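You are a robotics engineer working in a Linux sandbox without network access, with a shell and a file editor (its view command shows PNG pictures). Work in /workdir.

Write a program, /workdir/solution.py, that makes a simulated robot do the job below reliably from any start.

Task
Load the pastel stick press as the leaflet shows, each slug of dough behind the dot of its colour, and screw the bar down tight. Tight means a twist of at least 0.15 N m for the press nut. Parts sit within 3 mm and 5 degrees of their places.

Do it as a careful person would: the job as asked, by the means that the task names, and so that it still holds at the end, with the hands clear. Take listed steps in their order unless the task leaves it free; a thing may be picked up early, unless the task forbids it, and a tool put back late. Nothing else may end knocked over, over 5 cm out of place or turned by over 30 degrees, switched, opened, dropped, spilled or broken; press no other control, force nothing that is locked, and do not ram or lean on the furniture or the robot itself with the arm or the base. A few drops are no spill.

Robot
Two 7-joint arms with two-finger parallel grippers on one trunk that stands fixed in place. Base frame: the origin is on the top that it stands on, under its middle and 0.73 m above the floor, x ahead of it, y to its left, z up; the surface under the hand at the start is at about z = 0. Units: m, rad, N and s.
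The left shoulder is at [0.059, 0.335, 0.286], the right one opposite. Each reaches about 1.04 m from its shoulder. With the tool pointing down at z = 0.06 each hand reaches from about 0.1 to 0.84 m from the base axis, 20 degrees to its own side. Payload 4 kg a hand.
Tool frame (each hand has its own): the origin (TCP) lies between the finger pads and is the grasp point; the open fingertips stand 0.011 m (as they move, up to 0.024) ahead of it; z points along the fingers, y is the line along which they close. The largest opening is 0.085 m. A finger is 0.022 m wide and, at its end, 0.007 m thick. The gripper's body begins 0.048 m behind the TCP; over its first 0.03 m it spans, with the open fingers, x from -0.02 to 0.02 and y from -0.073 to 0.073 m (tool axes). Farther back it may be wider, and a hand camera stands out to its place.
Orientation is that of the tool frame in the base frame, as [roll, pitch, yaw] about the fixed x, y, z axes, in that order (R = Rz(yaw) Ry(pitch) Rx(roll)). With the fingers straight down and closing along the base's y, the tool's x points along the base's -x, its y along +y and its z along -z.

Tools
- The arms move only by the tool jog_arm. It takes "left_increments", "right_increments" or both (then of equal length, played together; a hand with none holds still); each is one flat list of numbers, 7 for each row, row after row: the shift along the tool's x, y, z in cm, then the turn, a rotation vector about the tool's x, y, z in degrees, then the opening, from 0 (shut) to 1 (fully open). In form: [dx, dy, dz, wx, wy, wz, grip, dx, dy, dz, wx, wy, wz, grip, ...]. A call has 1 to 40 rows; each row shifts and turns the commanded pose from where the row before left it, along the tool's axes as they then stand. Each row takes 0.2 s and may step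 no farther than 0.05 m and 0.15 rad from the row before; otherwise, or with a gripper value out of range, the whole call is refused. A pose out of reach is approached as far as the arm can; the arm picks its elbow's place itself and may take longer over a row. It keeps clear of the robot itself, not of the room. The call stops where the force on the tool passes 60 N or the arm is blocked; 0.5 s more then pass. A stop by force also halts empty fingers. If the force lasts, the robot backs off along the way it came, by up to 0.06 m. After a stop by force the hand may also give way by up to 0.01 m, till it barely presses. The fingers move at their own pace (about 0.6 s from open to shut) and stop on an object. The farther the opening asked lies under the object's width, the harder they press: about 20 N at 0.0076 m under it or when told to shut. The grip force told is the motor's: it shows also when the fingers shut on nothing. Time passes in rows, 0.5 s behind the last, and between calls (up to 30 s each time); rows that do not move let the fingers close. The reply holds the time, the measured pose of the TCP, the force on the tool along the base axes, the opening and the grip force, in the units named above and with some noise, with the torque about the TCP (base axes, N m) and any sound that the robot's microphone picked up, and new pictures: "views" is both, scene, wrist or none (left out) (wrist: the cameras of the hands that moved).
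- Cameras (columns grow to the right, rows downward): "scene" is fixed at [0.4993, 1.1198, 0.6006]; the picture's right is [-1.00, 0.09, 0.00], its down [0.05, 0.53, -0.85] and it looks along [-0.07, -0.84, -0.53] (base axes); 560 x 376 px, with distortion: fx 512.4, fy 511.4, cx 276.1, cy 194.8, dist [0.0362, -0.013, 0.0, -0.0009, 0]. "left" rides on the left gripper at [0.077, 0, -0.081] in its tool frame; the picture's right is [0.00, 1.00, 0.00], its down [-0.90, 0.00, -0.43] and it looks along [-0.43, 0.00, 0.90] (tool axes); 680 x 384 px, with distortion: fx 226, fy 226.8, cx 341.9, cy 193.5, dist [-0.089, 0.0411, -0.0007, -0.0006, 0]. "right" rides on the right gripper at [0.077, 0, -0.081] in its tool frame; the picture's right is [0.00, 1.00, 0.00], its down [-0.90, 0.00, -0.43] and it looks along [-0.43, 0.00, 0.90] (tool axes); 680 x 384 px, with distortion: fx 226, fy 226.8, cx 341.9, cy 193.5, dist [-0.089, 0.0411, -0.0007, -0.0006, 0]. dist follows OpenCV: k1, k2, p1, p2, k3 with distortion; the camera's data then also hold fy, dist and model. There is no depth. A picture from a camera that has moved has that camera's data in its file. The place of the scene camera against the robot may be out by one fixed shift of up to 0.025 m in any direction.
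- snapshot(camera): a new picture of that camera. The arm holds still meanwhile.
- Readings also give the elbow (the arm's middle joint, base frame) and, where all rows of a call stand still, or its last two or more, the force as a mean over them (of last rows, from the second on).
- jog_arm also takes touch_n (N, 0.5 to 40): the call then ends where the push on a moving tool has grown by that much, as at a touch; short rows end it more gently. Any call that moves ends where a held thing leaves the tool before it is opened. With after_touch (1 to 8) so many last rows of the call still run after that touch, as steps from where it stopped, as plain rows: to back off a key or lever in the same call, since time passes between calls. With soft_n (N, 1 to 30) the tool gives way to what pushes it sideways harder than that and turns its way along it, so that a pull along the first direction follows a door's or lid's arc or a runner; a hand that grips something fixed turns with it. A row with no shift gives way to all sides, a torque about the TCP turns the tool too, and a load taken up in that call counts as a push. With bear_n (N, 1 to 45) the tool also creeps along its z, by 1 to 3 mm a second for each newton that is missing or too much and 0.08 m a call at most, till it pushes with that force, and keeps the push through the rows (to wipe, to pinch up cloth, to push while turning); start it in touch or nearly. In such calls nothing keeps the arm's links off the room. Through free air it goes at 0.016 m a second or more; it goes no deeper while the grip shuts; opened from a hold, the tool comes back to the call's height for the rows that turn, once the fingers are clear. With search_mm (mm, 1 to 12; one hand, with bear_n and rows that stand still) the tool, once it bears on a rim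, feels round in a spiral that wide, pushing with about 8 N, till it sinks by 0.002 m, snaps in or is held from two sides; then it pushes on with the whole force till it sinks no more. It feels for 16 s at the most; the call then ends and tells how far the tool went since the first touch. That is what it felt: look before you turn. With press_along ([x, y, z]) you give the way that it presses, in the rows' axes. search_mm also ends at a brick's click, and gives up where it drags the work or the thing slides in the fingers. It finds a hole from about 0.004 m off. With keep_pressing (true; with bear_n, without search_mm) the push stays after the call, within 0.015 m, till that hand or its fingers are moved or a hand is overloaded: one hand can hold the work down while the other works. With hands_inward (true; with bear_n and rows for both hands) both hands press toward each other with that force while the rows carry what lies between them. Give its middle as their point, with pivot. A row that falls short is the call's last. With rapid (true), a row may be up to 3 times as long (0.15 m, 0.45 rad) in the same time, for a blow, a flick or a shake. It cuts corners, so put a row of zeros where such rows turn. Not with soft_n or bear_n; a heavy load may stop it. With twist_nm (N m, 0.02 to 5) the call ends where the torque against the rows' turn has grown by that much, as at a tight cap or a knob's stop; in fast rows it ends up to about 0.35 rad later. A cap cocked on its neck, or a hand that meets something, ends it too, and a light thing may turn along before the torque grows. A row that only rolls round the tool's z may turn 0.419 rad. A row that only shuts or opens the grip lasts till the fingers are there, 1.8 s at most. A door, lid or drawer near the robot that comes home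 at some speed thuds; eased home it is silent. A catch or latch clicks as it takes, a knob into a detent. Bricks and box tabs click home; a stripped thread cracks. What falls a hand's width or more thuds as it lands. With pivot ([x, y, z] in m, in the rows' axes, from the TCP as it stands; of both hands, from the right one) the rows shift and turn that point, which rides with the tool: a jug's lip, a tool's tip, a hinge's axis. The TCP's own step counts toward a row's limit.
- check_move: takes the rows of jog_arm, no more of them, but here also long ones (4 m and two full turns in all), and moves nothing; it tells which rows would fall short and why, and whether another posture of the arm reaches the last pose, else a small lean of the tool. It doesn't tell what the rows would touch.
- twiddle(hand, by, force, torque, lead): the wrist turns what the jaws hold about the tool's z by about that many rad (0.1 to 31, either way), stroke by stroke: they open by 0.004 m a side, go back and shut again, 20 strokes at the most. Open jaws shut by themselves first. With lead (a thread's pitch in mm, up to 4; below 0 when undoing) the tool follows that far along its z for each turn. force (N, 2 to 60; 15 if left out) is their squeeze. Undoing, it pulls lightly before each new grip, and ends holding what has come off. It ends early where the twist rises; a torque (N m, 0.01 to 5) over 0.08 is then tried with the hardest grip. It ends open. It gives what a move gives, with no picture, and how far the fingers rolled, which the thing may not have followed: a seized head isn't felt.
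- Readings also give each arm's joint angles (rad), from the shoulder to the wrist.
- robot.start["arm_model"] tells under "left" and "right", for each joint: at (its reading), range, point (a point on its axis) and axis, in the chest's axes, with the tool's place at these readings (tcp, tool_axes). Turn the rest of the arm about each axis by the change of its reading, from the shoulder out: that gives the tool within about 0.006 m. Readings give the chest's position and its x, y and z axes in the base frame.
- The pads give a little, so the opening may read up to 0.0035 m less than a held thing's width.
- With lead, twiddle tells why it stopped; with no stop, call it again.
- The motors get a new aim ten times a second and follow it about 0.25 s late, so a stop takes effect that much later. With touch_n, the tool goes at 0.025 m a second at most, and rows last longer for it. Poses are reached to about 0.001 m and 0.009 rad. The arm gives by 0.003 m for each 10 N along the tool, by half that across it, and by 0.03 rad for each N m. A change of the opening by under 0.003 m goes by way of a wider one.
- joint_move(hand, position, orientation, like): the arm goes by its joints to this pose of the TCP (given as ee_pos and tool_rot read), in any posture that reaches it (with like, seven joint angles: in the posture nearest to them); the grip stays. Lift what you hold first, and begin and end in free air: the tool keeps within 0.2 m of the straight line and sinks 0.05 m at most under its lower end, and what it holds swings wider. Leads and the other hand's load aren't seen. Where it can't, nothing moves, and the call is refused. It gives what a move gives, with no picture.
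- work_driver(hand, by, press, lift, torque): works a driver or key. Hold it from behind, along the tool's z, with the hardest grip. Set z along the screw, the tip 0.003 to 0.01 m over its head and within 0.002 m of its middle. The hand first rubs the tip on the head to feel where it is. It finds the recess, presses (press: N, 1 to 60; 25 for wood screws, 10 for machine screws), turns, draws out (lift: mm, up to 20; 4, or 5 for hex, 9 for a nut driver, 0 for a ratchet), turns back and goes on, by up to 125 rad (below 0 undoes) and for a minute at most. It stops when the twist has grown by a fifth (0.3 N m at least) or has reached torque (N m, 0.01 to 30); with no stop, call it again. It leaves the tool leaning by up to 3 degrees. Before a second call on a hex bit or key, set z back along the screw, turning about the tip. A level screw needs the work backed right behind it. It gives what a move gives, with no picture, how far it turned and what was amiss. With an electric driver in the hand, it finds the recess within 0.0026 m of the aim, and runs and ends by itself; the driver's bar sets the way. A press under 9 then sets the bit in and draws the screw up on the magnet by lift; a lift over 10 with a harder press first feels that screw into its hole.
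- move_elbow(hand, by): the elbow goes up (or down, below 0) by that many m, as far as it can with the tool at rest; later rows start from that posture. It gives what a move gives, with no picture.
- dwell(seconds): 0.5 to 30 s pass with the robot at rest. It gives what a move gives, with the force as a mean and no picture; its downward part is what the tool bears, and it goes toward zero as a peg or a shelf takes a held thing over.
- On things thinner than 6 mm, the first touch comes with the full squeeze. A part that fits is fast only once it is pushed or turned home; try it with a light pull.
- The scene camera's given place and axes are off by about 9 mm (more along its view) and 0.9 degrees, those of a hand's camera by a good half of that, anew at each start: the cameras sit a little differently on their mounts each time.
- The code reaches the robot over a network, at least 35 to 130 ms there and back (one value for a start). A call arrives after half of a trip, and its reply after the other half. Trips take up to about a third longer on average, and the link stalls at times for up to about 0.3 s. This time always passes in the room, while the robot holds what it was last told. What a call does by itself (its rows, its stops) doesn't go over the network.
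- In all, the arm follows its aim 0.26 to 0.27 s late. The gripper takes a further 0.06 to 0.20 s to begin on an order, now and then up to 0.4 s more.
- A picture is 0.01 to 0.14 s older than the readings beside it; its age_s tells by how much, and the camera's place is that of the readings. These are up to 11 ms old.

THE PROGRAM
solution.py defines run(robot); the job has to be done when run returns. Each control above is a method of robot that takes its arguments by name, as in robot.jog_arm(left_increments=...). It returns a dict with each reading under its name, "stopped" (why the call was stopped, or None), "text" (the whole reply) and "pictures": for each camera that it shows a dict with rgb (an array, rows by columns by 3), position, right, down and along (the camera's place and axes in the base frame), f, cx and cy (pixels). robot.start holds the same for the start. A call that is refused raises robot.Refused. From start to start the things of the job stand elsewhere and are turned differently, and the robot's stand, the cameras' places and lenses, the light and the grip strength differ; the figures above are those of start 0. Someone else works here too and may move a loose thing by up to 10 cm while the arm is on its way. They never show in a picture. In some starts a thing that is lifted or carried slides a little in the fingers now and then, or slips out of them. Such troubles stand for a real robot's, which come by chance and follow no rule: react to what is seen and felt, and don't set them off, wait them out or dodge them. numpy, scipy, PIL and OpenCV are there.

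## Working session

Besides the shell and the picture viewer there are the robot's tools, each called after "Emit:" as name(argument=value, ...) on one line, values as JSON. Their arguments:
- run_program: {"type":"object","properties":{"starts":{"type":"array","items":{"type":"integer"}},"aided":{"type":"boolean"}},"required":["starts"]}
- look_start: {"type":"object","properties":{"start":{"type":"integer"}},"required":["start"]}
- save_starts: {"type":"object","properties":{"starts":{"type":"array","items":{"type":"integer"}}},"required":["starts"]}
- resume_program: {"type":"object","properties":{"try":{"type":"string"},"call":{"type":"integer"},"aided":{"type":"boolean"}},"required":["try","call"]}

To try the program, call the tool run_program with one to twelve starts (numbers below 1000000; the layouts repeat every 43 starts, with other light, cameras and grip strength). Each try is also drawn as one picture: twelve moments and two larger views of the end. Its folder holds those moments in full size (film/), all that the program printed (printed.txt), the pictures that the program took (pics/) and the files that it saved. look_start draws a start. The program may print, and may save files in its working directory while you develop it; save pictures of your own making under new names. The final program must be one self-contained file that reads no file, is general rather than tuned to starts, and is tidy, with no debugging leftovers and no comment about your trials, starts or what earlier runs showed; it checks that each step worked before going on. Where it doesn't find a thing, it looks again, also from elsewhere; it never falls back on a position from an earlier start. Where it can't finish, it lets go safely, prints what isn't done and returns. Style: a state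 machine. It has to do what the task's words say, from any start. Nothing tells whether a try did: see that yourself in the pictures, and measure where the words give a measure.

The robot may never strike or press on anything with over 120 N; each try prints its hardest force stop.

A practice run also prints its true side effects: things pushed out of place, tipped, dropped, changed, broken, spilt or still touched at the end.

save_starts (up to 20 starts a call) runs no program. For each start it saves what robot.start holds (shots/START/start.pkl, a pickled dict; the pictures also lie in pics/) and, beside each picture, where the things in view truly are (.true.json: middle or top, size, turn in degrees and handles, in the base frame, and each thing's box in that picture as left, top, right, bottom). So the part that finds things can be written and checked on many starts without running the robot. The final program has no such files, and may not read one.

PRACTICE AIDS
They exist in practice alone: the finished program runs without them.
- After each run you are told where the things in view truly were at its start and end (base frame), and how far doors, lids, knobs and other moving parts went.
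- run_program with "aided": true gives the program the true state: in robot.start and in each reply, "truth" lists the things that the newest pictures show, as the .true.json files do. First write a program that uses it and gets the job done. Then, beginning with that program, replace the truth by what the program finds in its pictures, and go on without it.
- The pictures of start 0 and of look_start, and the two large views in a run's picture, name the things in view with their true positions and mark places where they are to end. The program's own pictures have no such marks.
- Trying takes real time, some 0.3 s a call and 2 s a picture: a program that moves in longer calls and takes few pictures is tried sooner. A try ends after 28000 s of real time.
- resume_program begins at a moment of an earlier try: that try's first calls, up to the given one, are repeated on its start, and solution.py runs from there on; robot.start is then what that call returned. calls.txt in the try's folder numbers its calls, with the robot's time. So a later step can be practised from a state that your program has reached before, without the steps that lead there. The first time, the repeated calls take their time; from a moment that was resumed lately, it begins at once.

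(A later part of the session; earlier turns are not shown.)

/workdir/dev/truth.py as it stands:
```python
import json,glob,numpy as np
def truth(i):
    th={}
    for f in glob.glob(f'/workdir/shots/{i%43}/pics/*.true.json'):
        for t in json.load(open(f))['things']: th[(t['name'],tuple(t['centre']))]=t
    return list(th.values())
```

Emit:
run_program(starts=[0,3,7,10,25,24,18,5], aided=true)

```text
start 0: the program ran to its end; ended at 1598 s after 411 calls; force stops 0; side effects: none; picture: runs/021_start0/film.png
truly, at the start (base frame, m): press base middle [0.422, 0.372, 0.067], turned -136.0 degrees; mould tube middle [0.685, 0.513, 0.034], turned -135.0 degrees; pastel dough slug middle [0.619, 0.556, 0.024], turned -136.0 degrees; rammer middle [0.338, 0.074, 0.022], turned -54.0 degrees; mould tube middle [0.404, 0.488, 0.03], turned 78.0 degrees; pastel dough slug middle [0.531, 0.535, 0.024], turned -136.0 degrees; rammer middle [0.275, 0.24, 0.022], turned 114.0 degrees; mould tube middle [0.409, 0.621, 0.03], turned -60.0 degrees; pastel dough slug middle [0.568, 0.571, 0.024], turned -136.0 degrees; rammer middle [0.219, 0.26, 0.022], turned -26.0 degrees; mould tube middle [0.697, 0.375, 0.03], turned -26.0 degrees; pastel dough slug middle [0.606, 0.607, 0.024], turned -136.0 degrees; rammer middle [0.232, 0.086, 0.022], turned 25.0 degrees; mould tube middle [0.767, 0.438, 0.03], turned 122.0 degrees; pastel dough slug middle [0.582, 0.52, 0.024], turned -136.0 degrees; rammer middle [0.343, 0.446, 0.022], turned -26.0 degrees
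truly, at the end (base frame, m): press base middle [0.422, 0.372, 0.067], turned -136.0 degrees; mould tube middle [0.422, 0.372, 0.046], turned 117.0 degrees; pastel dough slug middle [0.619, 0.556, 0.024], turned -136.0 degrees; rammer middle [0.338, 0.074, 0.022], turned -54.0 degrees; mould tube middle [0.395, 0.345, 0.046], turned -112.0 degrees; pastel dough slug middle [0.531, 0.535, 0.024], turned -136.0 degrees; rammer middle [0.275, 0.24, 0.022], turned 114.0 degrees; mould tube middle [0.45, 0.397, 0.046], turned 24.0 degrees; pastel dough slug middle [0.568, 0.571, 0.024], turned -136.0 degrees; rammer middle [0.219, 0.26, 0.022], turned -26.0 degrees; mould tube middle [0.477, 0.424, 0.046], turned 137.0 degrees; pastel dough slug middle [0.606, 0.607, 0.024], turned -136.0 degrees; rammer middle [0.232, 0.086, 0.022], turned 25.0 degrees; mould tube middle [0.484, 0.383, 0.046], turned 137.0 degrees; pastel dough slug middle [0.582, 0.52, 0.024], turned -136.0 degrees; rammer middle [0.343, 0.446, 0.022], turned -26.0 degrees
insert: the tube has left the fingers
insert: the tube has left the fingers
insert: the tube has left the fingers
locate: the tube needs another approach
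set_down: the tube has left the fingers
search: no tube is in view and in reach
search: the left hand has no clear way
search: no tube is in view and in reach
search: no tube is in view and in reach
search: no tube is in view and in reach
search: no tube is in view and in reach
survey: the left hand has no clear way
search: no tube is in view and in reach
Not done: tube 5, guide plate, red slug, yellow slug, green slug, blue slug, purple slug, rammer 1, rammer 2, rammer 3, rammer 4, rammer 5, bar, nut 1, nut 2, tightening the nuts

start 3: the program ran to its end; ended at 1595 s after 398 calls; force stops 0; side effects: none; picture: runs/021_start3/film.png
truly, at the start (base frame, m): press base middle [0.564, -0.452, 0.067], turned 141.0 degrees; mould tube middle [0.835, -0.455, 0.03], turned -15.0 degrees; pastel dough slug middle [0.721, -0.665, 0.024], turned 140.0 degrees; rammer middle [0.662, -0.336, 0.022], turned 154.0 degrees; mould tube middle [0.768, -0.391, 0.03], turned 72.0 degrees; pastel dough slug middle [0.691, -0.579, 0.024], turned 140.0 degrees; rammer middle [0.55, -0.303, 0.022], turned -17.0 degrees; mould tube middle [0.753, -0.446, 0.03], turned 88.0 degrees; pastel dough slug middle [0.731, -0.613, 0.024], turned 140.0 degrees; rammer middle [0.318, -0.188, 0.022], turned -20.0 degrees; mould tube middle [0.502, -0.847, 0.03], turned 60.0 degrees; pastel dough slug middle [0.77, -0.647, 0.024], turned 140.0 degrees; rammer middle [0.672, -0.24, 0.022], turned -51.0 degrees; mould tube middle [0.576, -0.733, 0.03], turned 174.0 degrees; pastel dough slug middle [0.681, -0.631, 0.024], turned 140.0 degrees; rammer middle [0.163, -0.386, 0.022], turned -133.0 degrees
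truly, at the end (base frame, m): press base middle [0.564, -0.452, 0.067], turned 141.0 degrees; mould tube middle [0.535, -0.428, 0.046], turned -151.0 degrees; pastel dough slug middle [0.721, -0.665, 0.024], turned 140.0 degrees; rammer middle [0.662, -0.336, 0.022], turned 154.0 degrees; mould tube middle [0.594, -0.476, 0.046], turned 52.0 degrees; pastel dough slug middle [0.691, -0.579, 0.024], turned 140.0 degrees; rammer middle [0.55, -0.303, 0.022], turned -17.0 degrees; mould tube middle [0.564, -0.452, 0.046], turned 61.0 degrees; pastel dough slug middle [0.731, -0.613, 0.024], turned 140.0 degrees; rammer middle [0.318, -0.188, 0.022], turned -20.0 degrees; mould tube middle [0.532, -0.694, 0.011], turned 143.0 degrees; pastel dough slug middle [0.77, -0.647, 0.024], turned 140.0 degrees; rammer middle [0.672, -0.24, 0.022], turned -51.0 degrees; mould tube middle [0.624, -0.5, 0.046], turned 29.0 degrees; pastel dough slug middle [0.681, -0.631, 0.024], turned 140.0 degrees; rammer middle [0.163, -0.386, 0.022], turned -133.0 degrees
insert: the tube has left the fingers
insert: the tube has left the fingers
insert: the tube has left the fingers
insert: the tube has left the fingers
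search: no tube is in view and in reach
search: no tube is in view and in reach
search: no tube is in view and in reach
locate: the tube is not where it was seen
locate: the tube is not where it was seen
locate: the tube is not where it was seen
locate: the tube is not where it was seen
Not done: tube 5, guide plate, red slug, yellow slug, green slug, blue slug, purple slug, rammer 1, rammer 2, rammer 3, rammer 4, rammer 5, bar, nut 1, nut 2, tightening the nuts

start 7: the program ran to its end; ended at 764 s after 262 calls; force stops 0; side effects: none; picture: runs/021_start7/film.png
truly, at the start (base frame, m): press base middle [0.491, 0.519, 0.067], turned -136.0 degrees; mould tube middle [0.556, 0.729, 0.03], turned -18.0 degrees; pastel dough slug middle [0.687, 0.677, 0.024], turned -145.0 degrees; rammer middle [0.514, 0.211, 0.022], turned -30.0 degrees; mould tube middle [0.575, 0.789, 0.03], turned -80.0 degrees; pastel dough slug middle [0.597, 0.67, 0.024], turned -145.0 degrees; rammer middle [0.217, 0.286, 0.022], turned -79.0 degrees; mould tube middle [0.453, 0.718, 0.03], turned -47.0 degrees; pastel dough slug middle [0.64, 0.7, 0.024], turned -145.0 degrees; rammer middle [0.296, 0.575, 0.022], turned -33.0 degrees; mould tube middle [0.808, 0.556, 0.03], turned 86.0 degrees; pastel dough slug middle [0.682, 0.729, 0.024], turned -145.0 degrees; rammer middle [0.27, 0.238, 0.022], turned 167.0 degrees; mould tube middle [0.365, 0.606, 0.03], turned -65.0 degrees; pastel dough slug middle [0.644, 0.647, 0.024], turned -145.0 degrees; rammer middle [0.391, 0.166, 0.022], turned -95.0 degrees
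truly, at the end (base frame, m): press base middle [0.491, 0.519, 0.067], turned -136.0 degrees; mould tube middle [0.518, 0.546, 0.046], turned -20.0 degrees; pastel dough slug middle [0.687, 0.677, 0.024], turned -145.0 degrees; rammer middle [0.514, 0.211, 0.022], turned -30.0 degrees; mould tube middle [0.464, 0.493, 0.046], turned -80.0 degrees; pastel dough slug middle [0.597, 0.67, 0.024], turned -145.0 degrees; rammer middle [0.217, 0.286, 0.022], turned -79.0 degrees; mould tube middle [0.545, 0.572, 0.046], turned -168.0 degrees; pastel dough slug middle [0.64, 0.7, 0.024], turned -145.0 degrees; rammer middle [0.296, 0.575, 0.022], turned -33.0 degrees; mould tube middle [0.436, 0.467, 0.046], turned 18.0 degrees; pastel dough slug middle [0.682, 0.729, 0.024], turned -145.0 degrees; rammer middle [0.27, 0.238, 0.022], turned 167.0 degrees; mould tube middle [0.491, 0.519, 0.046], turned 151.0 degrees; pastel dough slug middle [0.644, 0.647, 0.024], turned -145.0 degrees; rammer middle [0.391, 0.166, 0.022], turned -95.0 degrees
insert: the tube has left the fingers
insert: the tube has left the fingers
insert: the press is not where it was
insert: the press is not where it was
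insert: the press is not where it was
insert: the press is not where it was
insert: the press is not where it was
Not done: guide plate, red slug, yellow slug, green slug, blue slug, purple slug, rammer 1, rammer 2, rammer 3, rammer 4, rammer 5, bar, nut 1, nut 2, tightening the nuts

start 10: the program ran to its end; ended at 808 s after 250 calls; force stops 0; side effects: none; picture: runs/021_start10/film.png
truly, at the start (base frame, m): press base middle [0.483, -0.398, 0.067], turned 135.0 degrees; mould tube middle [0.556, -0.743, 0.03], turned 108.0 degrees; pastel dough slug middle [0.662, -0.589, 0.024], turned 134.0 degrees; rammer middle [0.533, -0.293, 0.022], turned -162.0 degrees; mould tube middle [0.463, -0.65, 0.03], turned -39.0 degrees; pastel dough slug middle [0.641, -0.5, 0.024], turned 134.0 degrees; rammer middle [0.59, -0.353, 0.022], turned -99.0 degrees; mould tube middle [0.528, -0.698, 0.03], turned 113.0 degrees; pastel dough slug middle [0.677, -0.538, 0.024], turned 134.0 degrees; rammer middle [0.379, -0.055, 0.022], turned 159.0 degrees; mould tube middle [0.682, -0.33, 0.03], turned 169.0 degrees; pastel dough slug middle [0.713, -0.575, 0.024], turned 134.0 degrees; rammer middle [0.466, -0.252, 0.022], turned -172.0 degrees; mould tube middle [0.432, -0.622, 0.03], turned -125.0 degrees; pastel dough slug middle [0.626, -0.551, 0.024], turned 134.0 degrees; rammer middle [0.157, -0.304, 0.022], turned 71.0 degrees
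truly, at the end (base frame, m): press base middle [0.483, -0.398, 0.067], turned 135.0 degrees; mould tube middle [0.556, -0.743, 0.03], turned 108.0 degrees; pastel dough slug middle [0.662, -0.589, 0.024], turned 134.0 degrees; rammer middle [0.533, -0.293, 0.022], turned -162.0 degrees; mould tube middle [0.429, -0.344, 0.046], turned 6.0 degrees; pastel dough slug middle [0.641, -0.5, 0.024], turned 134.0 degrees; rammer middle [0.59, -0.353, 0.022], turned -99.0 degrees; mould tube middle [0.528, -0.698, 0.03], turned 113.0 degrees; pastel dough slug middle [0.677, -0.538, 0.024], turned 134.0 degrees; rammer middle [0.379, -0.055, 0.022], turned 159.0 degrees; mould tube middle [0.51, -0.425, 0.046], turned -166.0 degrees; pastel dough slug middle [0.713, -0.575, 0.024], turned 134.0 degrees; rammer middle [0.466, -0.252, 0.022], turned -172.0 degrees; mould tube middle [0.483, -0.398, 0.046], turned -111.0 degrees; pastel dough slug middle [0.626, -0.551, 0.024], turned 134.0 degrees; rammer middle [0.157, -0.304, 0.022], turned 71.0 degrees
insert: the tube has left the fingers
insert: the tube has left the fingers
insert: the press is not where it was
insert: the press is not where it was
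insert: the press is not where it was
insert: the press is not where it was
insert: the guide plate has left the fingers
insert: the press is not where it was
Not done: guide plate, red slug, yellow slug, green slug, blue slug, purple slug, rammer 1, rammer 2, rammer 3, rammer 4, rammer 5, bar, nut 1, nut 2, tightening the nuts

start 25: the program ran to its end; ended at 1406 s after 362 calls; force stops 0; side effects: none; picture: runs/021_start25/film.png
truly, at the start (base frame, m): press base middle [0.385, 0.342, 0.067], turned -134.0 degrees; mould tube middle [0.318, 0.429, 0.03], turned -134.0 degrees; pastel dough slug middle [0.586, 0.504, 0.024], turned -135.0 degrees; rammer middle [0.29, 0.482, 0.022], turned -74.0 degrees; mould tube middle [0.672, 0.339, 0.03], turned -44.0 degrees; pastel dough slug middle [0.499, 0.481, 0.024], turned -135.0 degrees; rammer middle [0.207, -0.013, 0.022], turned 75.0 degrees; mould tube middle [0.761, 0.423, 0.03], turned 139.0 degrees; pastel dough slug middle [0.535, 0.518, 0.024], turned -135.0 degrees; rammer middle [0.222, 0.216, 0.022], turned -80.0 degrees; mould tube middle [0.728, 0.393, 0.03], turned 130.0 degrees; pastel dough slug middle [0.572, 0.555, 0.024], turned -135.0 degrees; rammer middle [0.105, 0.202, 0.022], turned 60.0 degrees; mould tube middle [0.467, 0.599, 0.03], turned -65.0 degrees; pastel dough slug middle [0.55, 0.467, 0.024], turned -135.0 degrees; rammer middle [0.216, 0.057, 0.01], turned -22.0 degrees
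truly, at the end (base frame, m): press base middle [0.385, 0.342, 0.067], turned -134.0 degrees; mould tube middle [0.386, 0.342, 0.046], turned -163.0 degrees; pastel dough slug middle [0.586, 0.504, 0.024], turned -135.0 degrees; rammer middle [0.29, 0.482, 0.022], turned -74.0 degrees; mould tube middle [0.412, 0.369, 0.046], turned -43.0 degrees; pastel dough slug middle [0.499, 0.481, 0.024], turned -135.0 degrees; rammer middle [0.207, -0.013, 0.022], turned 75.0 degrees; mould tube middle [0.761, 0.424, 0.03], turned 126.0 degrees; pastel dough slug middle [0.535, 0.518, 0.024], turned -135.0 degrees; rammer middle [0.222, 0.216, 0.022], turned -80.0 degrees; mould tube middle [0.48, 0.33, 0.011], turned 109.0 degrees; pastel dough slug middle [0.572, 0.555, 0.024], turned -135.0 degrees; rammer middle [0.105, 0.202, 0.022], turned 60.0 degrees; mould tube middle [0.438, 0.397, 0.046], turned -156.0 degrees; pastel dough slug middle [0.55, 0.467, 0.024], turned -135.0 degrees; rammer middle [0.216, 0.057, 0.01], turned -22.0 degrees
insert: the tube has left the fingers
locate: the tube needs another approach
pick: the fingers met something on the way to the tube
locate: the tube needs another approach
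locate: the tube needs another approach
insert: the tube has left the fingers
insert: the tube has left the fingers
search: the left hand has no clear way
search: no tube is in view and in reach
search: no tube is in view and in reach
locate: the tube needs another approach
locate: the tube is not where it was seen
locate: the tube needs another approach
locate: the tube is not where it was seen
Not done: tube 5, guide plate, red slug, yellow slug, green slug, blue slug, purple slug, rammer 1, rammer 2, rammer 3, rammer 4, rammer 5, bar, nut 1, nut 2, tightening the nuts

start 24: the program ran to its end; ended at 858 s after 251 calls; force stops 0; side effects: none; picture: runs/021_start24/film.png
truly, at the start (base frame, m): press base middle [0.278, 0.442, 0.067], turned -128.0 degrees; mould tube middle [0.765, 0.56, 0.03], turned -92.0 degrees; pastel dough slug middle [0.661, 0.581, 0.024], turned -142.0 degrees; rammer middle [0.495, 0.35, 0.022], turned 59.0 degrees; mould tube middle [0.534, 0.684, 0.03], turned 26.0 degrees; pastel dough slug middle [0.571, 0.569, 0.024], turned -142.0 degrees; rammer middle [0.424, 0.461, 0.022], turned -51.0 degrees; mould tube middle [0.788, 0.489, 0.03], turned -92.0 degrees; pastel dough slug middle [0.612, 0.601, 0.024], turned -142.0 degrees; rammer middle [0.465, 0.409, 0.022], turned 38.0 degrees; mould tube middle [0.692, 0.361, 0.03], turned 150.0 degrees; pastel dough slug middle [0.653, 0.633, 0.024], turned -142.0 degrees; rammer middle [0.412, 0.012, 0.022], turned 10.0 degrees; mould tube middle [0.427, 0.389, 0.03], turned 49.0 degrees; pastel dough slug middle [0.619, 0.549, 0.024], turned -142.0 degrees; rammer middle [0.463, 0.104, 0.022], turned 111.0 degrees
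truly, at the end (base frame, m): press base middle [0.278, 0.442, 0.067], turned -128.0 degrees; mould tube middle [0.254, 0.413, 0.046], turned 84.0 degrees; pastel dough slug middle [0.661, 0.581, 0.024], turned -142.0 degrees; rammer middle [0.495, 0.35, 0.022], turned 59.0 degrees; mould tube middle [0.257, 0.576, 0.011], turned -43.0 degrees; pastel dough slug middle [0.571, 0.569, 0.024], turned -142.0 degrees; rammer middle [0.424, 0.461, 0.022], turned -51.0 degrees; mould tube middle [0.278, 0.443, 0.046], turned 68.0 degrees; pastel dough slug middle [0.612, 0.601, 0.024], turned -142.0 degrees; rammer middle [0.465, 0.409, 0.022], turned 38.0 degrees; mould tube middle [0.258, 0.512, 0.022], turned 93.0 degrees; pastel dough slug middle [0.653, 0.633, 0.024], turned -142.0 degrees; rammer middle [0.412, 0.012, 0.022], turned 10.0 degrees; mould tube middle [0.272, 0.401, 0.026], turned 153.0 degrees; pastel dough slug middle [0.619, 0.549, 0.024], turned -142.0 degrees; rammer middle [0.463, 0.104, 0.022], turned 111.0 degrees
insert: the tube has left the fingers
insert: the tube has left the fingers
insert: the press is not where it was
insert: the press is not where it was
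insert: the press is not where it was
insert: the press is not where it was
insert: the guide plate has left the fingers
search: no guide plate is in view and in reach
Not done: guide plate, red slug, yellow slug, green slug, blue slug, purple slug, rammer 1, rammer 2, rammer 3, rammer 4, rammer 5, bar, nut 1, nut 2, tightening the nuts

start 18: the program ran to its end; ended at 1037 s after 258 calls; force stops 0; side effects: none; picture: runs/021_start18/film.png
truly, at the start (base frame, m): press base middle [0.493, 0.508, 0.067], turned -130.0 degrees; mould tube middle [0.863, 0.516, 0.03], turned -37.0 degrees; pastel dough slug middle [0.686, 0.663, 0.024], turned -139.0 degrees; rammer middle [0.281, 0.262, 0.022], turned -82.0 degrees; mould tube middle [0.746, 0.493, 0.03], turned 123.0 degrees; pastel dough slug middle [0.597, 0.647, 0.024], turned -139.0 degrees; rammer middle [0.494, 0.267, 0.022], turned -23.0 degrees; mould tube middle [0.825, 0.562, 0.03], turned 179.0 degrees; pastel dough slug middle [0.636, 0.681, 0.024], turned -139.0 degrees; rammer middle [0.375, 0.557, 0.022], turned 44.0 degrees; mould tube middle [0.553, 0.702, 0.03], turned 180.0 degrees; pastel dough slug middle [0.676, 0.715, 0.024], turned -139.0 degrees; rammer middle [0.33, 0.382, 0.022], turned -128.0 degrees; mould tube middle [0.682, 0.58, 0.034], turned -135.0 degrees; pastel dough slug middle [0.646, 0.629, 0.024], turned -139.0 degrees; rammer middle [0.438, 0.162, 0.022], turned -55.0 degrees
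truly, at the end (base frame, m): press base middle [0.493, 0.508, 0.067], turned -130.0 degrees; mould tube middle [0.493, 0.508, 0.046], turned 118.0 degrees; pastel dough slug middle [0.686, 0.663, 0.024], turned -139.0 degrees; rammer middle [0.281, 0.262, 0.022], turned -82.0 degrees; mould tube middle [0.741, 0.521, 0.019], turned 66.0 degrees; pastel dough slug middle [0.597, 0.647, 0.024], turned -139.0 degrees; rammer middle [0.494, 0.267, 0.022], turned -23.0 degrees; mould tube middle [0.543, 0.517, 0.026], turned -79.0 degrees; pastel dough slug middle [0.636, 0.681, 0.024], turned -139.0 degrees; rammer middle [0.375, 0.557, 0.022], turned 44.0 degrees; mould tube middle [0.542, 0.566, 0.046], turned 65.0 degrees; pastel dough slug middle [0.676, 0.715, 0.024], turned -139.0 degrees; rammer middle [0.33, 0.382, 0.022], turned -128.0 degrees; mould tube middle [0.469, 0.48, 0.046], turned 123.0 degrees; pastel dough slug middle [0.646, 0.629, 0.024], turned -139.0 degrees; rammer middle [0.438, 0.162, 0.022], turned -55.0 degrees
insert: the tube has left the fingers
insert: the tube has left the fingers
search: no tube is in view and in reach
search: the left arm stopped: row 8 (row 8: the arm would meet the robot's body; short by 0.014 m and 0.105 rad)
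search: no tube is in view and in reach
search: no tube is in view and in reach
search: no tube is in view and in reach
search: the left arm stopped: row 10 (row 10: the arm would meet the robot's body; short by 0.017 m and 0.122 rad)
survey: the left arm stopped: row 4 (row 4: joint 1, 6 at its end (1 is at the shoulder); short by 0.025 m and 0.087 rad)
survey: the left arm stopped: row 1 (row 1: joint 1, 6 at its end (1 is at the shoulder); short by 0.013 m and 0.035 rad)
Not done: tube 5, guide plate, red slug, yellow slug, green slug, blue slug, purple slug, rammer 1, rammer 2, rammer 3, rammer 4, rammer 5, bar, nut 1, nut 2, tightening the nuts

start 5: the program ran to its end; ended at 843 s after 281 calls; force stops 0; side effects: none; picture: runs/021_start5/film.png
truly, at the start (base frame, m): press base middle [0.693, -0.428, 0.067], turned -141.0 degrees; mould tube middle [0.598, -0.79, 0.03], turned -18.0 degrees; pastel dough slug middle [0.714, -0.666, 0.024], turned 132.0 degrees; rammer middle [0.205, -0.369, 0.022], turned -49.0 degrees; mould tube middle [0.532, -0.404, 0.03], turned 120.0 degrees; pastel dough slug middle [0.696, -0.577, 0.024], turned 132.0 degrees; rammer middle [0.283, -0.186, 0.022], turned 30.0 degrees; mould tube middle [0.553, -0.757, 0.03], turned 129.0 degrees; pastel dough slug middle [0.731, -0.616, 0.024], turned 132.0 degrees; rammer middle [0.215, -0.264, 0.022], turned 66.0 degrees; mould tube middle [0.602, -0.698, 0.034], turned 135.0 degrees; pastel dough slug middle [0.766, -0.655, 0.024], turned 132.0 degrees; rammer middle [0.582, -0.261, 0.022], turned -38.0 degrees; mould tube middle [0.776, -0.491, 0.03], turned -90.0 degrees; pastel dough slug middle [0.679, -0.627, 0.024], turned 132.0 degrees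; rammer middle [0.239, -0.524, 0.022], turned 60.0 degrees
truly, at the end (base frame, m): press base middle [0.693, -0.428, 0.067], turned -141.0 degrees; mould tube middle [0.634, -0.476, 0.046], turned 96.0 degrees; pastel dough slug middle [0.714, -0.666, 0.024], turned 132.0 degrees; rammer middle [0.205, -0.369, 0.022], turned -49.0 degrees; mould tube middle [0.663, -0.452, 0.046], turned -148.0 degrees; pastel dough slug middle [0.696, -0.577, 0.024], turned 132.0 degrees; rammer middle [0.283, -0.186, 0.022], turned 30.0 degrees; mould tube middle [0.693, -0.429, 0.046], turned 140.0 degrees; pastel dough slug middle [0.731, -0.616, 0.024], turned 132.0 degrees; rammer middle [0.215, -0.264, 0.022], turned 66.0 degrees; mould tube middle [0.723, -0.404, 0.046], turned 84.0 degrees; pastel dough slug middle [0.766, -0.655, 0.024], turned 132.0 degrees; rammer middle [0.582, -0.261, 0.022], turned -38.0 degrees; mould tube middle [0.752, -0.38, 0.046], turned -78.0 degrees; pastel dough slug middle [0.679, -0.627, 0.024], turned 132.0 degrees; rammer middle [0.239, -0.524, 0.022], turned 60.0 degrees
insert: the tube has left the fingers
insert: the tube has left the fingers
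insert: the press is not where it was
insert: the press is not where it was
insert: the press is not where it was
insert: the press is not where it was
insert: the press is not where it was
Not done: guide plate, red slug, yellow slug, green slug, blue slug, purple slug, rammer 1, rammer 2, rammer 3, rammer 4, rammer 5, bar, nut 1, nut 2, tightening the nuts
```

```bash
cd /workdir; ls -la runs/021_start7; cat runs/021_start7/log.txt | cut -c1-220
```

```text
total 44784
drwxr-xr-x  4 agent agent     4096 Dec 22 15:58 .
drwxr-xr-x 55 agent agent     4096 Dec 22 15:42 ..
-rw-r--r--  1 agent agent     5176 Jan  1  1970 calls.txt
drwxr-xr-x  2 agent agent     4096 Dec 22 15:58 film
-rw-r--r--  1 agent agent  1458833 Jan  1  1970 film.png
-rw-r--r--  1 agent agent    13851 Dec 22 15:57 log.txt
drwxr-xr-x  2 agent agent    12288 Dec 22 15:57 pics
-rw-r--r--  1 agent agent      437 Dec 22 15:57 printed.txt
-rw-r--r--  1 agent agent 35184771 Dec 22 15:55 rec.pkl
-rw-r--r--  1 agent agent  8665834 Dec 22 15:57 rec1.pkl
-rw-r--r--  1 agent agent   380839 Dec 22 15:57 snap.pkl
-rw-r--r--  1 agent agent    97263 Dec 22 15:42 solution.py
[0 0s r0] PREPARE 
[2 2s r2] SURVEY 
     press base [490.5 519.4  67. ] 0.63  err[-0.5  0.4 -0. ]
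     leaflet [738.6 278.1 137.5] 0.53 [-0.7  0.6  0.4] 
     guide plate [585.2 430.6   5. ] 0.69  
     bar [628.3 357.2   7. ] 0.7  
     rack [395.9 289.4  10. ] 0.67  
     rack [736.3 601.2   6. ] 0.64  
     rack [652.7 681.2   6. ] 0.48  
     red slug [687.1 677.1  24. ] 0.7  err[ 0.1  0.1 -0. ]
     yellow slug [597.6 670.7  24. ] 0.67  err[ 0.6  0.7 -0. ]
     green slug [639.8 700.4  24. ] 0.62  err[-0.2  0.4 -0. ]
     blue slug [682.6 730.   24. ] 0.67  err[ 0.6  1.  -0. ]
     purple slug [644.3 647.5  24. ] 0.65  err[ 0.3  0.5 -0. ]
     nut [241.2 500.8   7. ] 0.76  
     nut [343.1 374.7   7. ] 0.73  
     rammer [269.9 237.3  22. ] 0.67  err[-0.1 -0.7 -0. ]
     rammer [514.6 210.6  22. ] 0.67  err[ 0.6 -0.4 -0. ]
     rammer [217.5 285.   22. ] 0.65  err[ 0.5 -1.  -0. ]
     rammer [391.2 165.   22. ] 0.62  err[ 0.2 -1.  -0. ]
     rammer [295.2 575.5  22. ] 0.58  err[-0.8  0.5 -0. ]
     tube [364.5 607.   30. ] 0.69  err[-0.5  1.  -0. ]
     tube [452.8 718.4  30. ] 0.68  err[-0.2  0.4 -0. ]
     tube [555.  728.6  30. ] 0.62  err[-1.  -0.4 -0. ]
     tube [575.  788.6  30. ] 0.6  err[-0.  -0.4 -0. ]
     tube [808.5 555.7  30. ] 0.56  err[ 0.5 -0.3 -0. ]
    lens [-0.8  0.5 -4.5  1.4  5.1 -1.1 -0.1 -0.8  0.4] [-300.4 -366. ] [ 501.2 1057.9]
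[15 45s r232] CALIBRATE 
    lens [-0.5  0.2 -4.4  1.7  4.9 -0.6  0.  -0.7  0.1] err[-0.3  0.4 -0. ]
[19 92s r252] CHOOSE 
[19 92s r253] LOCATE tube 1
   refind tube True [453.2 717.9  30. ] 0.68 err[ 0.2 -0.1 -0. ]
   plan left [453.2 717.9  60.2] pitch 0 open 46.2 cost 6 
[24 107s r263] PICK tube 1
   touch False [-0.4 -0.   0. ] foot None F [-0.5, 0.8, -0.6]
   held gap 22.0 [-0.7  0.  60.2] err[-0.1  0.4 -0.1]
[29 116s r269] INSERT tube 1
   refind press base True [490. 519.  67.] 0.63 err[-1.  0. -0.]
   touch False [ 0.5  0.1 -1. ] foot 25.0 F [-0.7, 0.2, -0.8]
   aligned 31 [ 0.5  0.2 -1. ] aim [-0.3 -0.1  0.5] err[ 0.5 -0.3  0. ]
   touch False [-0.   0.3  1.6] foot 16.1 F [-0.2, 0.0, 2.4]
[34 128s r278] VERIFY tube 1
   refind press base True [490.9 519.3  67. ] 0.63 err[-0.1  0.3 -0. ]
   seat tube 1 2 0.63
[36 134s r282] CHOOSE 
[36 134s r282] LOCATE tube 2
   refind tube True [555.5 729.1  30. ] 0.64 err[-0.5  0.1 -0. ]
   refind rack True [652.9 680.3   6. ] 0.66 
   refind yellow slug True [597.2 670.2  24. ] 0.7 err[ 0.2  0.2 -0. ]
   refind green slug True [639.7 699.6  24. ] 0.7 err[-0.3 -0.4 -0. ]
   refind tube True [575.  788.6  30. ] 0.6 err[ 0.  -0.4 -0. ]
   plan left [555.5 729.1  60.2] pitch 0 open 46.2 cost 6 
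[40 145s r290] PICK tube 2
   touch False [-0.1  0.5  0.2] foot None F [-1.1, -0.3, 0.0]
   held gap 21.2 [-0.4  0.  60.4] err[-0.4 -0.3 -0.6]
[45 154s r296] INSERT tube 2
   refind press base True [490.9 519.4  67. ] 0.63 err[-0.1  0.4 -0. ]
   touch False [ 0.5 -0.   0.5] foot 26.5 F [0.6, 1.0, 0.3]
   aligned 49 [-0.   0.1  0.3] aim [ 0.5  0.1 -0.1] err[ 0.4 -0.4  0.3]
   touch False [-0.1  0.3  1.9] foot 15.9 F [-1.2, -0.8, 4.5]
[52 166s r306] VERIFY tube 2
   refind press base True [490.7 519.4  67. ] 0.63 err[-0.3  0.4 -0. ]
   seat tube 2 2 0.66
[54 172s r311] CHOOSE 
[54 172s r311] LOCATE tube 3
   refind tube True [364.5 606.3  30. ] 0.69 err[-0.5  0.3 -0. ]
   refind rammer True [296. 575.  22.] 0.68 err[-0.  0. -0.]
   plan left [364.5 606.3  60.2] pitch 0 open 46.2 cost 6 
[59 185s r321] PICK tube 3
   touch False [-0.3  0.1  0.6] foot None F [0.6, 0.2, 0.4]
   held gap 20.9 [ 0.3 -0.  60.8] err[ 0.2  0.5 -0.4]
[64 194s r328] INSERT tube 3
   FORCED DROP tube 3 1 12 [448.1 548.3 140.4]
!!! [66] insert tube 3: the tube has left the fingers
[66 197s r330] RECOVER tube 3
[68 200s r331] INSPECT tube 3
   refind press base True [490.8 519.5  67. ] 0.63 err[-0.2  0.5 -0. ]
   seat tube 1 4 0.65
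   seat tube 2 4 0.77
   seat tube 3 4 False
   seat tube 4 4 False
   seat tube 5 4 False
[73 221s r346] SURVEY tube 3
   changes [] unexplained truth []
     leaflet [738.6 278.1 137.5] 0.53 [-0.7  0.6  0.4] 
     press base [490.8 519.5  67. ] 0.63  err[-0.2  0.5 -0. ]
     guide plate [585.3 430.8   5. ] 0.69  
     bar [628.3 357.3   7. ] 0.7  
     rack [395.9 289.6  10. ] 0.67  
     rack [736.6 601.6   6. ] 0.65  
     rack [652.9 681.3   6. ] 0.48  
     red slug [687.6 677.4  24. ] 0.69  err[ 0.6  0.4 -0. ]
     yellow slug [597.  671.2  24. ] 0.7  err[ 0.   1.2 -0. ]
     green slug [640.1 700.5  24. ] 0.62  err[ 0.1  0.5 -0. ]
     blue slug [682.9 730.   24. ] 0.68  err[ 0.9  1.  -0. ]
     purple slug [644.5 647.6  24. ] 0.67  err[ 0.5  0.6 -0. ]
     nut [240.7 501.4   7. ] 0.78  
     nut [342.7 374.8   7. ] 0.7  
     rammer [269.6 237.8  22. ] 0.69  err[-0.4 -0.2 -0. ]
     rammer [391.6 165.5  22. ] 0.64  err[ 0.6 -0.5 -0. ]
     rammer [217.  285.3  22. ] 0.64  err[-0.  -0.7 -0. ]
     rammer [514.1 210.4  22. ] 0.63  err[ 0.1 -0.6 -0. ]
     rammer [296.  575.1  22. ] 0.56  err[ 0.   0.1 -0. ]
     tube [364.  607.1  30. ] 0.7  err[-0.   1.1 -0. ]
     tube [574.8 789.5  30. ] 0.6  err[-0.2  0.5 -0. ]
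     tube [807.6 555.6  30. ] 0.56  err[-0.4 -0.4 -0. ]
    lens [-0.5  0.2 -4.4  1.7  4.9 -0.6  0.  -0.7  0.1] [-300.4 -366. ] [ 501.2 1057.9]
[89 267s r459] CHOOSE 
[89 267s r459] LOCATE tube 3
   refind tube True [364.1 606.3  30. ] 0.7 err[ 0.1  0.3 -0. ]
   refind rammer True [296.2 575.2  22. ] 0.58 err[ 0.2  0.2 -0. ]
   plan left [364.1 606.3  60.2] pitch 0 open 46.2 cost 6 
[93 313s r479] PICK tube 3
   touch False [-0.4 -0.   0.7] foot None F [-1.3, 0.1, -1.0]
   held gap 21.2 [ 0.2 -0.  61. ] err[-0.   0.5 -0.5]
[98 322s r484] INSERT tube 3
   refind press base True [491.2 519.3  67. ] 0.63 err[ 0.2  0.3 -0. ]
   touch False [-0.1  0.2  0. ] foot 26.0 F [0.2, 0.6, 0.5]
   aligned 100 [0.1 0.2 0. ] aim [ 0.  -0.1 -0. ] err[ 0.2 -0.5  0. ]
   touch False [-0.  -0.2  1.9] foot 15.9 F [-1.0, 0.8, 4.5]
[103 335s r493] VERIFY tube 3
   refind press base True [490.7 519.6  67. ] 0.63 err[-0.3  0.6 -0. ]
   seat tube 3 2 0.56
[105 341s r497] CHOOSE 
[105 341s r497] LOCATE tube 4
   refind tube True [575.2 788.6  30. ] 0.61 err[ 0.2 -0.4 -0. ]
   plan left [575.2 788.6  60.2] pitch 0 open 46.2 cost 6 
[108 350s r504] PICK tube 4
   touch False [ 0.6 -0.3  0.4] foot None F [0.6, 0.4, 0.1]
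   held gap 22.5 [-0.1  0.  60.6] err[ 0.1 -0.1  0.3] tilt1
[113 359s r510] INSERT tube 4
   refind press base True [490.7 519.4  67. ] 0.66 err[-0.3  0.4 -0. ]
   touch False [0.  0.1 0.4] foot 26.4 F [-0.2, -0.3, -1.2]
   aligned 115 [ 0.2 -0.1  0.4] aim [-0.  -0.  -0.2] err[ 0.3  0.1 -0.6] tilt1
   touch False [0.2 0.  2. ] foot 15.8 F [0.3, -0.7, 4.9]
[118 370s r520] VERIFY tube 4
   refind press base True [490.6 519.9  67. ] 0.66 err[-0.4  0.9 -0. ]
   seat tube 4 2 0.6
[120 376s r525] CHOOSE 
[120 376s r525] LOCATE tube 5
   refind tube True [807.5 555.8  30. ] 0.56 err[-0.5 -0.2 -0. ]
   plan left [801.1 557.2  58.8] pitch -24 open 46.2 cost 12 
[123 387s r533] PICK tube 5
   touch False [0.7 0.2 0.2] foot None F [-0.3, -0.1, 1.0]
   held gap 22.2 [18.5  0.  56.3] err[ 0.2  0.5 -0.5]
[128 395s r540] INSERT tube 5
  [129 jog_arm] ['heard: thud']
   FORCED DROP tube 5 4 26 [700.2 535.  153.3]
!!! [130] insert tube 5: the tube has left the fingers
[130 399s r542] RECOVER tube 5
[132 402s r544] INSPECT tube 5
   refind press base True [490.8 519.4  67. ] 0.66 err[-0.2  0.4 -0. ]
   seat tube 1 4 0.64
   seat tube 2 4 0.72
   seat tube 3 4 0.65
   seat tube 4 4 0.63
   seat tube 5 4 False
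[138 422s r557] SURVEY tube 5
   changes [] unexplained truth []
     leaflet [738.6 278.1 137.5] 0.53 [-0.7  0.6  0.4] 
     press base [490.8 519.4  67. ] 0.66  err[-0.2  0.4 -0. ]
     guide plate [585.2 430.8   5. ] 0.69  
     bar [628.2 357.3   7. ] 0.7  
     rack [396.  289.7  10. ] 0.67  
     rack [736.5 601.3   6. ] 0.64  
     rack [652.8 681.2   6. ] 0.49  
     red slug [687.8 677.3  24. ] 0.7  err[ 0.8  0.3 -0. ]
     yellow slug [596.9 671.3  24. ] 0.68  err[-0.1  1.3 -0. ]
     green slug [639.7 700.7  24. ] 0.62  err[-0.3  0.7 -0. ]
     blue slug [682.8 729.9  24. ] 0.67  err[ 0.8  0.9 -0. ]
     purple slug [644.4 647.6  24. ] 0.66  err[ 0.4  0.6 -0. ]
     nut [240.9 501.4   7. ] 0.75  
     nut [343.1 374.9   7. ] 0.69  
     rammer [269.9 237.8  22. ] 0.67  err[-0.1 -0.2 -0. ]
     rammer [217.  285.3  22. ] 0.64  err[-0.  -0.7 -0. ]
     rammer [514.  210.9  22. ] 0.63  err[ 0.  -0.1 -0. ]
     rammer [391.6 166.1  22. ] 0.63  err[ 0.6  0.1 -0. ]
     rammer [296.  575.1  22. ] 0.55  err[-0.   0.1 -0. ]
     tube [807.4 572.4  10.7] 0.44 [ 0.4  0.9 -0. ] err[0.4 0.4 0.7] tilt90
    lens [-0.5  0.2 -4.4  1.7  4.9 -0.6  0.  -0.7  0.1] [-300.4 -366. ] [ 501.2 1057.9]
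[156 481s r654] CHOOSE 
[156 481s r654] LOCATE tube 5
   refind tube True [807.3 573.   10.9] 0.45 err[0.3 1.  0.9] tilt90
   refind rack True [736.5 603.1   6. ] 0.64 
   plan left [796.6 549.9  26.9] pitch -45 open 36.2 cost 51 STAGED
[159 520s r673] PICK tube 5
   DOUBT 0.33 err[0.3 1.  0.9] tilt90
[160 524s r675] LOCATE tube 5
   refind tube True [809.2 574.   10.9] 0.45 err[2.2 2.  0.9] tilt90
   refind rack True [736.7 603.3   6. ] 0.64 
   plan left [798.5 550.4  26.5] pitch -47 open 36.2 cost 53 STAGED
[165 537s r684] PICK tube 5
   touch False [-0.7  0.5 -1.1] foot None F [0.1, 0.7, 0.5]
   held gap 20.9 [-27.9  -0.   50. ] err[ 1.2  2.  -0.2] tilt91
[170 547s r690] SET_DOWN tube 5
   touch True [-0.3  0.2  5.4] foot -1.6 F [-0.5, -0.3, 0.6]
[174 560s r702] CHOOSE 
[174 560s r702] LOCATE tube 5
   refind tube True [510.2 736.1  30. ] 0.65 err[ 0.2  0.1 -0. ] tilt180
   refind rack True [653.  680.1   6. ] 0.67 
   plan left [510.2 736.1  60.2] pitch 0 open 46.2 cost 6 
[179 574s r749] PICK tube 5
   touch False [-0.1  0.7  0.2] foot None F [-0.4, 0.2, -1.1]
   held gap 21.2 [-0.5  0.  60.5] err[0.7 0.9 0.4] tilt180
[184 584s r755] INSERT tube 5
   refind press base True [490.6 519.4  67. ] 0.68 err[-0.4  0.4 -0. ]
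   touch False [0.1 0.2 0.5] foot 26.5 F [0.3, 0.3, 0.6]
   aligned 186 [0.  0.3 0.5] aim [-0.  -0.1 -0.3] err[ 0.8  0.1 -0.5] tilt179
   touch True [0.6 0.4 2.3] foot 16.0 F [0.2, 0.0, 0.0]
[189 594s r763] VERIFY tube 5
   refind press base True [490.8 519.6  67. ] 0.68 err[-0.2  0.6 -0. ]
   seat tube 5 2 0.63
[191 601s r768] CHOOSE 
[191 601s r768] LOCATE guide plate
   refind guide plate True [585.2 430.3   5. ] 0.69 
   refind bar True [628.2 356.9   7. ] 0.7 
   plan left [585.2 430.3  25. ] pitch 0 open 60.0 cost 6 
[194 610s r774] PICK guide plate
   touch False [-0.1  0.5 -0.3] foot None F [0.4, 0.3, 0.3]
   held gap 36.0 [-0.2  0.  24.7] 
[199 618s r784] INSERT guide plate
   refind press base False [490.8 519.6  67. ] 0.68 err[-0.2  0.6 -0. ]
!!! [200] insert guide plate: the press is not where it was
[200 622s r791] RECOVER guide plate
[200 622s r791] SET_DOWN guide plate
   touch True [ 0.3  0.7 10.4] foot 0.4 F [0.7, -0.6, -1.9]
   touch True [ 0.5  0.8 10.4] foot 0.4 F [0.3, 0.0, -1.8]
[205 633s r798] CHOOSE 
[205 633s r798] LOCATE guide plate
   refind guide plate True [586.2 431.5   5.4] 0.69 
   refind bar True [628.3 357.1   7. ] 0.7 
   plan left [586.1 431.6  25.4] pitch 0 open 60.0 cost 6 
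[208 641s r805] PICK guide plate
   touch False [ 0.3 -0.9 -0.3] foot None F [0.1, 0.2, -0.1]
   held gap 35.8 [ 0.6  0.  25.5] 
[213 650s r811] INSERT guide plate
   refind press base False [490.8 519.6  67. ] 0.68 err[-0.2  0.6 -0. ]
!!! [214] insert guide plate: the press is not where it was
[214 654s r819] RECOVER guide plate
[214 654s r819] SET_DOWN guide plate
   touch True [ 0.8 -0.4 10.2] foot 0.6 F [0.0, -0.9, 3.1]
   touch True [ 0.4 -0.5 10.2] foot 0.6 F [-0.3, -0.1, -2.0]
[219 665s r827] CHOOSE 
[219 665s r827] LOCATE guide plate
   refind guide plate True [586.8 431.4   5.6] 0.71 
   refind bar True [628.2 357.2   7. ] 0.7 
   plan left [586.8 431.4  25.6] pitch 0 open 60.0 cost 6 
[222 674s r835] PICK guide plate
   touch False [-0.2  0.1 -0. ] foot None F [0.0, 0.2, 0.5]
   held gap 36.0 [-0.  -0.  25.1] 
[227 682s r841] INSERT guide plate
   refind press base False [490.8 519.6  67. ] 0.68 err[-0.2  0.6 -0. ]
!!! [228] insert guide plate: the press is not where it was
[228 686s r847] RECOVER guide plate
[228 686s r847] SET_DOWN guide plate
   touch True [-0.2 -0.4 10.1] foot 0.7 F [0.8, 0.2, -2.4]
   touch True [ 0.1 -0.4 10.2] foot 0.8 F [-0.2, 0.3, -1.9]
[233 697s r863] CHOOSE 
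[233 697s r863] LOCATE guide plate
   refind guide plate True [586.3 431.1   5.8] 0.71 
   refind bar True [628.3 356.9   7. ] 0.7 
   plan left [586.3 431.1  25.8] pitch 0 open 60.0 cost 6 
[236 706s r873] PICK guide plate
   touch False [-0.6 -0.7  0.5] foot None F [-0.7, 0.4, 0.3]
   held gap 36.1 [ 0.2 -0.  25.2] 
[241 714s r879] INSERT guide plate
   refind press base False [490.8 519.6  67. ] 0.68 err[-0.2  0.6 -0. ]
!!! [242] insert guide plate: the press is not where it was
[242 718s r888] RECOVER guide plate
[242 718s r888] SET_DOWN guide plate
   touch True [ 0.4 -0.2 10.6] foot 1.4 F [0.0, -0.6, -2.0]
   touch True [ 0.6 -0.2 10.6] foot 1.4 F [-0.3, 0.0, -2.5]
[247 729s r896] CHOOSE 
[247 729s r896] LOCATE guide plate
   refind guide plate True [587.2 430.9   6.4] 0.71 
   refind bar True [628.7 356.9   7. ] 0.7 
   plan left [587.2 430.9  26.4] pitch 0 open 60.0 cost 6 
[250 737s r903] PICK guide plate
   touch False [-0.9  0.2  0.4] foot None F [0.5, 0.0, 0.2]
   held gap 36.0 [ 0.6 -0.  25.5] 
[255 746s r908] INSERT guide plate
   refind press base False [490.8 519.6  67. ] 0.68 err[-0.2  0.6 -0. ]
!!! [256] insert guide plate: the press is not where it was
[256 750s r913] RECOVER guide plate
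[256 750s r913] SET_DOWN guide plate
   touch True [-0.5 -0.4 10.1] foot 1.5 F [-0.2, -0.6, -2.3]
   touch True [-0.2 -0.4 10.2] foot 1.6 F [0.2, 0.2, -2.3]
[261 761s r923] RETIRE guide plate
END 262 763.5 924
```

```bash
cd /workdir; cat dev/data.py dev/lib.py
```

```text
from lib import *
SETS=[f'013_start{s}' for s in(2,3,11,13,16,36)]+[f'017_start{s}' for s in(44,50,61,63,25,82,24,48,58,75,78,43)]
class D:
    def __init__(s,name):
        s.name=name;s.lenses={};s.all=[];log=open(f'/workdir/runs/{name}/log.txt').read().split('\n')
        nb,np_=[int([l for l in log if l.startswith(k)][0].split()[-1]) for k in('# base views','# parts')]
        for i,(n,kw,r) in enumerate(records(name)):
            if i==0:
                s.start=r;s.T=r['truth'];b=[t for t in s.T if 'base' in t['name']][0];s.B=level_pose(*(1000*vec(*b['centre'][:2])),0,b['yaw']*DEG);s.arm='left' if s.B.at[1]>0 else 'right'
            for c,v in zip(r['pictures'],views_of(r,s.lenses)): v.n=i;v.cam=c;v.truth=r.get('truth');s.all.append(v)
        s.first=[v for v in s.all if v.n==0];m=[v for v in s.all if v.cam==s.arm and v.n]
        s.survey=[v for v in m if v.n<=nb][:12];s.base=[v for v in m if nb<v.n<=np_];s.close=[v for v in m if v.n>np_]
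    def true(s,k,T=None): return np.array([t['centre'] for t in T or s.T if k in t['name']])*1000

def DC(n):
    d=D(n);e,at,ax=pickle.load(open('/workdir/tmp/cal.pkl','rb'))[n];d.lenses[d.arm].error=e;d.B=Pose(at,ax);return d
def rgb(M):
    g=M[...,0]-(M[...,1]+M[...,2])/3;return 150*np.exp(np.dstack([g+M[...,1],g,g+M[...,2]]).clip(-9,3))
ALL=[BASE,PLATE,BAR,LEAFLET,*RACKS,TUBE,RAMMER,NUT,*SLUGS]
def world(n):
    T,ax,lo,hi=pickle.load(open(f'/workdir/tmp/w_{n}.pkl','rb'));b=Bench();b.frame=Pose(vec(0,0,0),ax);b.low,b.high=lo,hi
    b.things=[Thing(ALL[i],Pose(at,a),s) for i,at,a,s in T];return b
def overlay(v,things,scale=1,col=(255,0,255)):
    im=cv2.resize(v.rgb,None,fx=scale,fy=scale,interpolation=cv2.INTER_CUBIC)
    for t in things:
        e=visible_edges(t,v,things)
        for p in (v.pixels(t.pose.outer(e[:,:3]))+.5)*scale-.5:
            x,y=np.rint(p).astype(int);im[y,x]=col
    return im
def crop(v,things,c,r=40,scale=3):
    im=cv2.copyMakeBorder(overlay(v,things,scale),*[r*scale]*4,0);x,y=np.rint(np.clip(v.pixels(c),0,v.rgb.shape[1::-1])*scale).astype(int);return im[y:y+2*r*scale,x:x+2*r*scale]
class Run:
    def __init__(s,name):
        s.name=name;s.R=list(records(name));s.S=[];f=open(f'/workdir/runs/{name}/snap.pkl','rb')
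        while True:
            try: s.S.append(pickle.load(f))
            except Exception: break
    def view(s,n,arm,lens,load=None):
        r=s.R[n][2];v=View(decode(r['pictures'][arm]),lens,tool_of(r,arm),1000*r[arm+'_finger_gap'],load);v.n=n;v.truth=r.get('truth');return v
    def scenes(s,*tags,lo=0,hi=1e9):
        import types
        mk=lambda t:t and Thing(ALL[t[0]],Pose(t[1],t[2]),t[3])
        for d in s.S:
            if d['tag'] not in tags or not d['views'] or not lo<=d['views'][-1][0]<=min(hi,len(s.R)-1): continue
            o=types.SimpleNamespace(**d);o.lens=Lens(d['lens']);o.views=[s.view(n,o.arm,o.lens,mk(l)) for n,l in d['views']]
            b=o.bench=Bench();b.frame=Pose(vec(0,0,0),o.outline[0]);b.low,b.high=o.outline[1:];b.things=[mk(t) for t in d['things']]
            b.seated={i:t for i,(t,x) in enumerate(zip(b.things,o.seated)) if x}
            o.part=b.things[o.index] if o.index is not None else mk(o.part);o.load=mk(o.load);o.n=o.views[-1].n
            yield o
def terr(v,shape,mid):
    T=[1000*vec(*t['centre']) for t in v.truth or [] if shape.name.split()[-1] in t['name']]
    return mid-min(T,key=lambda t:norm(t-mid)) if T else np.full(3,np.nan)
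def job_of(n):
    class L: pass
    st=next(records(n))[2];st['pictures']={c:decode(p) for c,p in st['pictures'].items()};R=L();R.start=st;job=Job(R);b=world(n);job.bench=job.planner.bench=b
    job.arms.sort(key=lambda a:norm(a.shoulder-b.base.middle));job.arms[1].aim=job.arms[1].home;return job
import glob,pickle,sys,time,os
sys.path.insert(0,'/workdir/dev')
for _f in sorted(glob.glob('/workdir/dev/src/*.py')): exec(compile(open(_f).read(),_f,'exec'),globals())
from truth import truth
np.set_printoptions(suppress=True,linewidth=200,precision=2)
def shot(i): return pickle.load(open(f'/workdir/shots/{i}/start.pkl','rb'))
def records(d):
    d=glob.glob(f'/workdir/runs/{d}')[0];last={}
    for f in sorted(glob.glob(d+'/rec*.pkl'),key=lambda s:(len(s),s)):
        f=open(f,'rb')
        while True:
            try:
                name,kw,r=pickle.load(f)
                if isinstance(r,dict): r={**last,**r};last={k:v for k,v in r.items() if k.startswith(('left_','right_','clock'))}
                yield name,kw,r
            except (EOFError,pickle.UnpicklingError): break
def decode(p): return dict(p,rgb=cv2.imdecode(p['rgb'],1)) if p['rgb'].ndim==1 else p
def tool_of(r,n): return Pose(1000*vec(*r[n+'_ee_pos']),Rotation.from_euler('xyz',r[n+'_tool_rot']).as_matrix())
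def views_of(r,lenses):
    return [View(decode(p),lenses.setdefault(n,Lens()),*(() if n=='scene' else (tool_of(r,n),1000*r[n+'_finger_gap']))) for n,p in r['pictures'].items()]
def tile(ims,cols,out='/workdir/tmp/a.png',labels=None):
    ims=[np.ascontiguousarray((np.dstack([i]*3) if i.ndim==2 else i).clip(0,255).astype(np.uint8)) for i in ims]
    for i,l in zip(ims,labels or []): cv2.putText(i,str(l),(2,12),0,.42,(255,255,0),1)
    h=max(i.shape[0] for i in ims);w=max(i.shape[1] for i in ims)
    ims=[cv2.copyMakeBorder(i,0,h-i.shape[0]+2,0,w-i.shape[1]+2,0) for i in ims]
    while len(ims)%cols: ims.append(ims[0]*0)
    cv2.imwrite(out,np.vstack([np.hstack(ims[i:i+cols]) for i in range(0,len(ims),cols)])[...,::-1])
```

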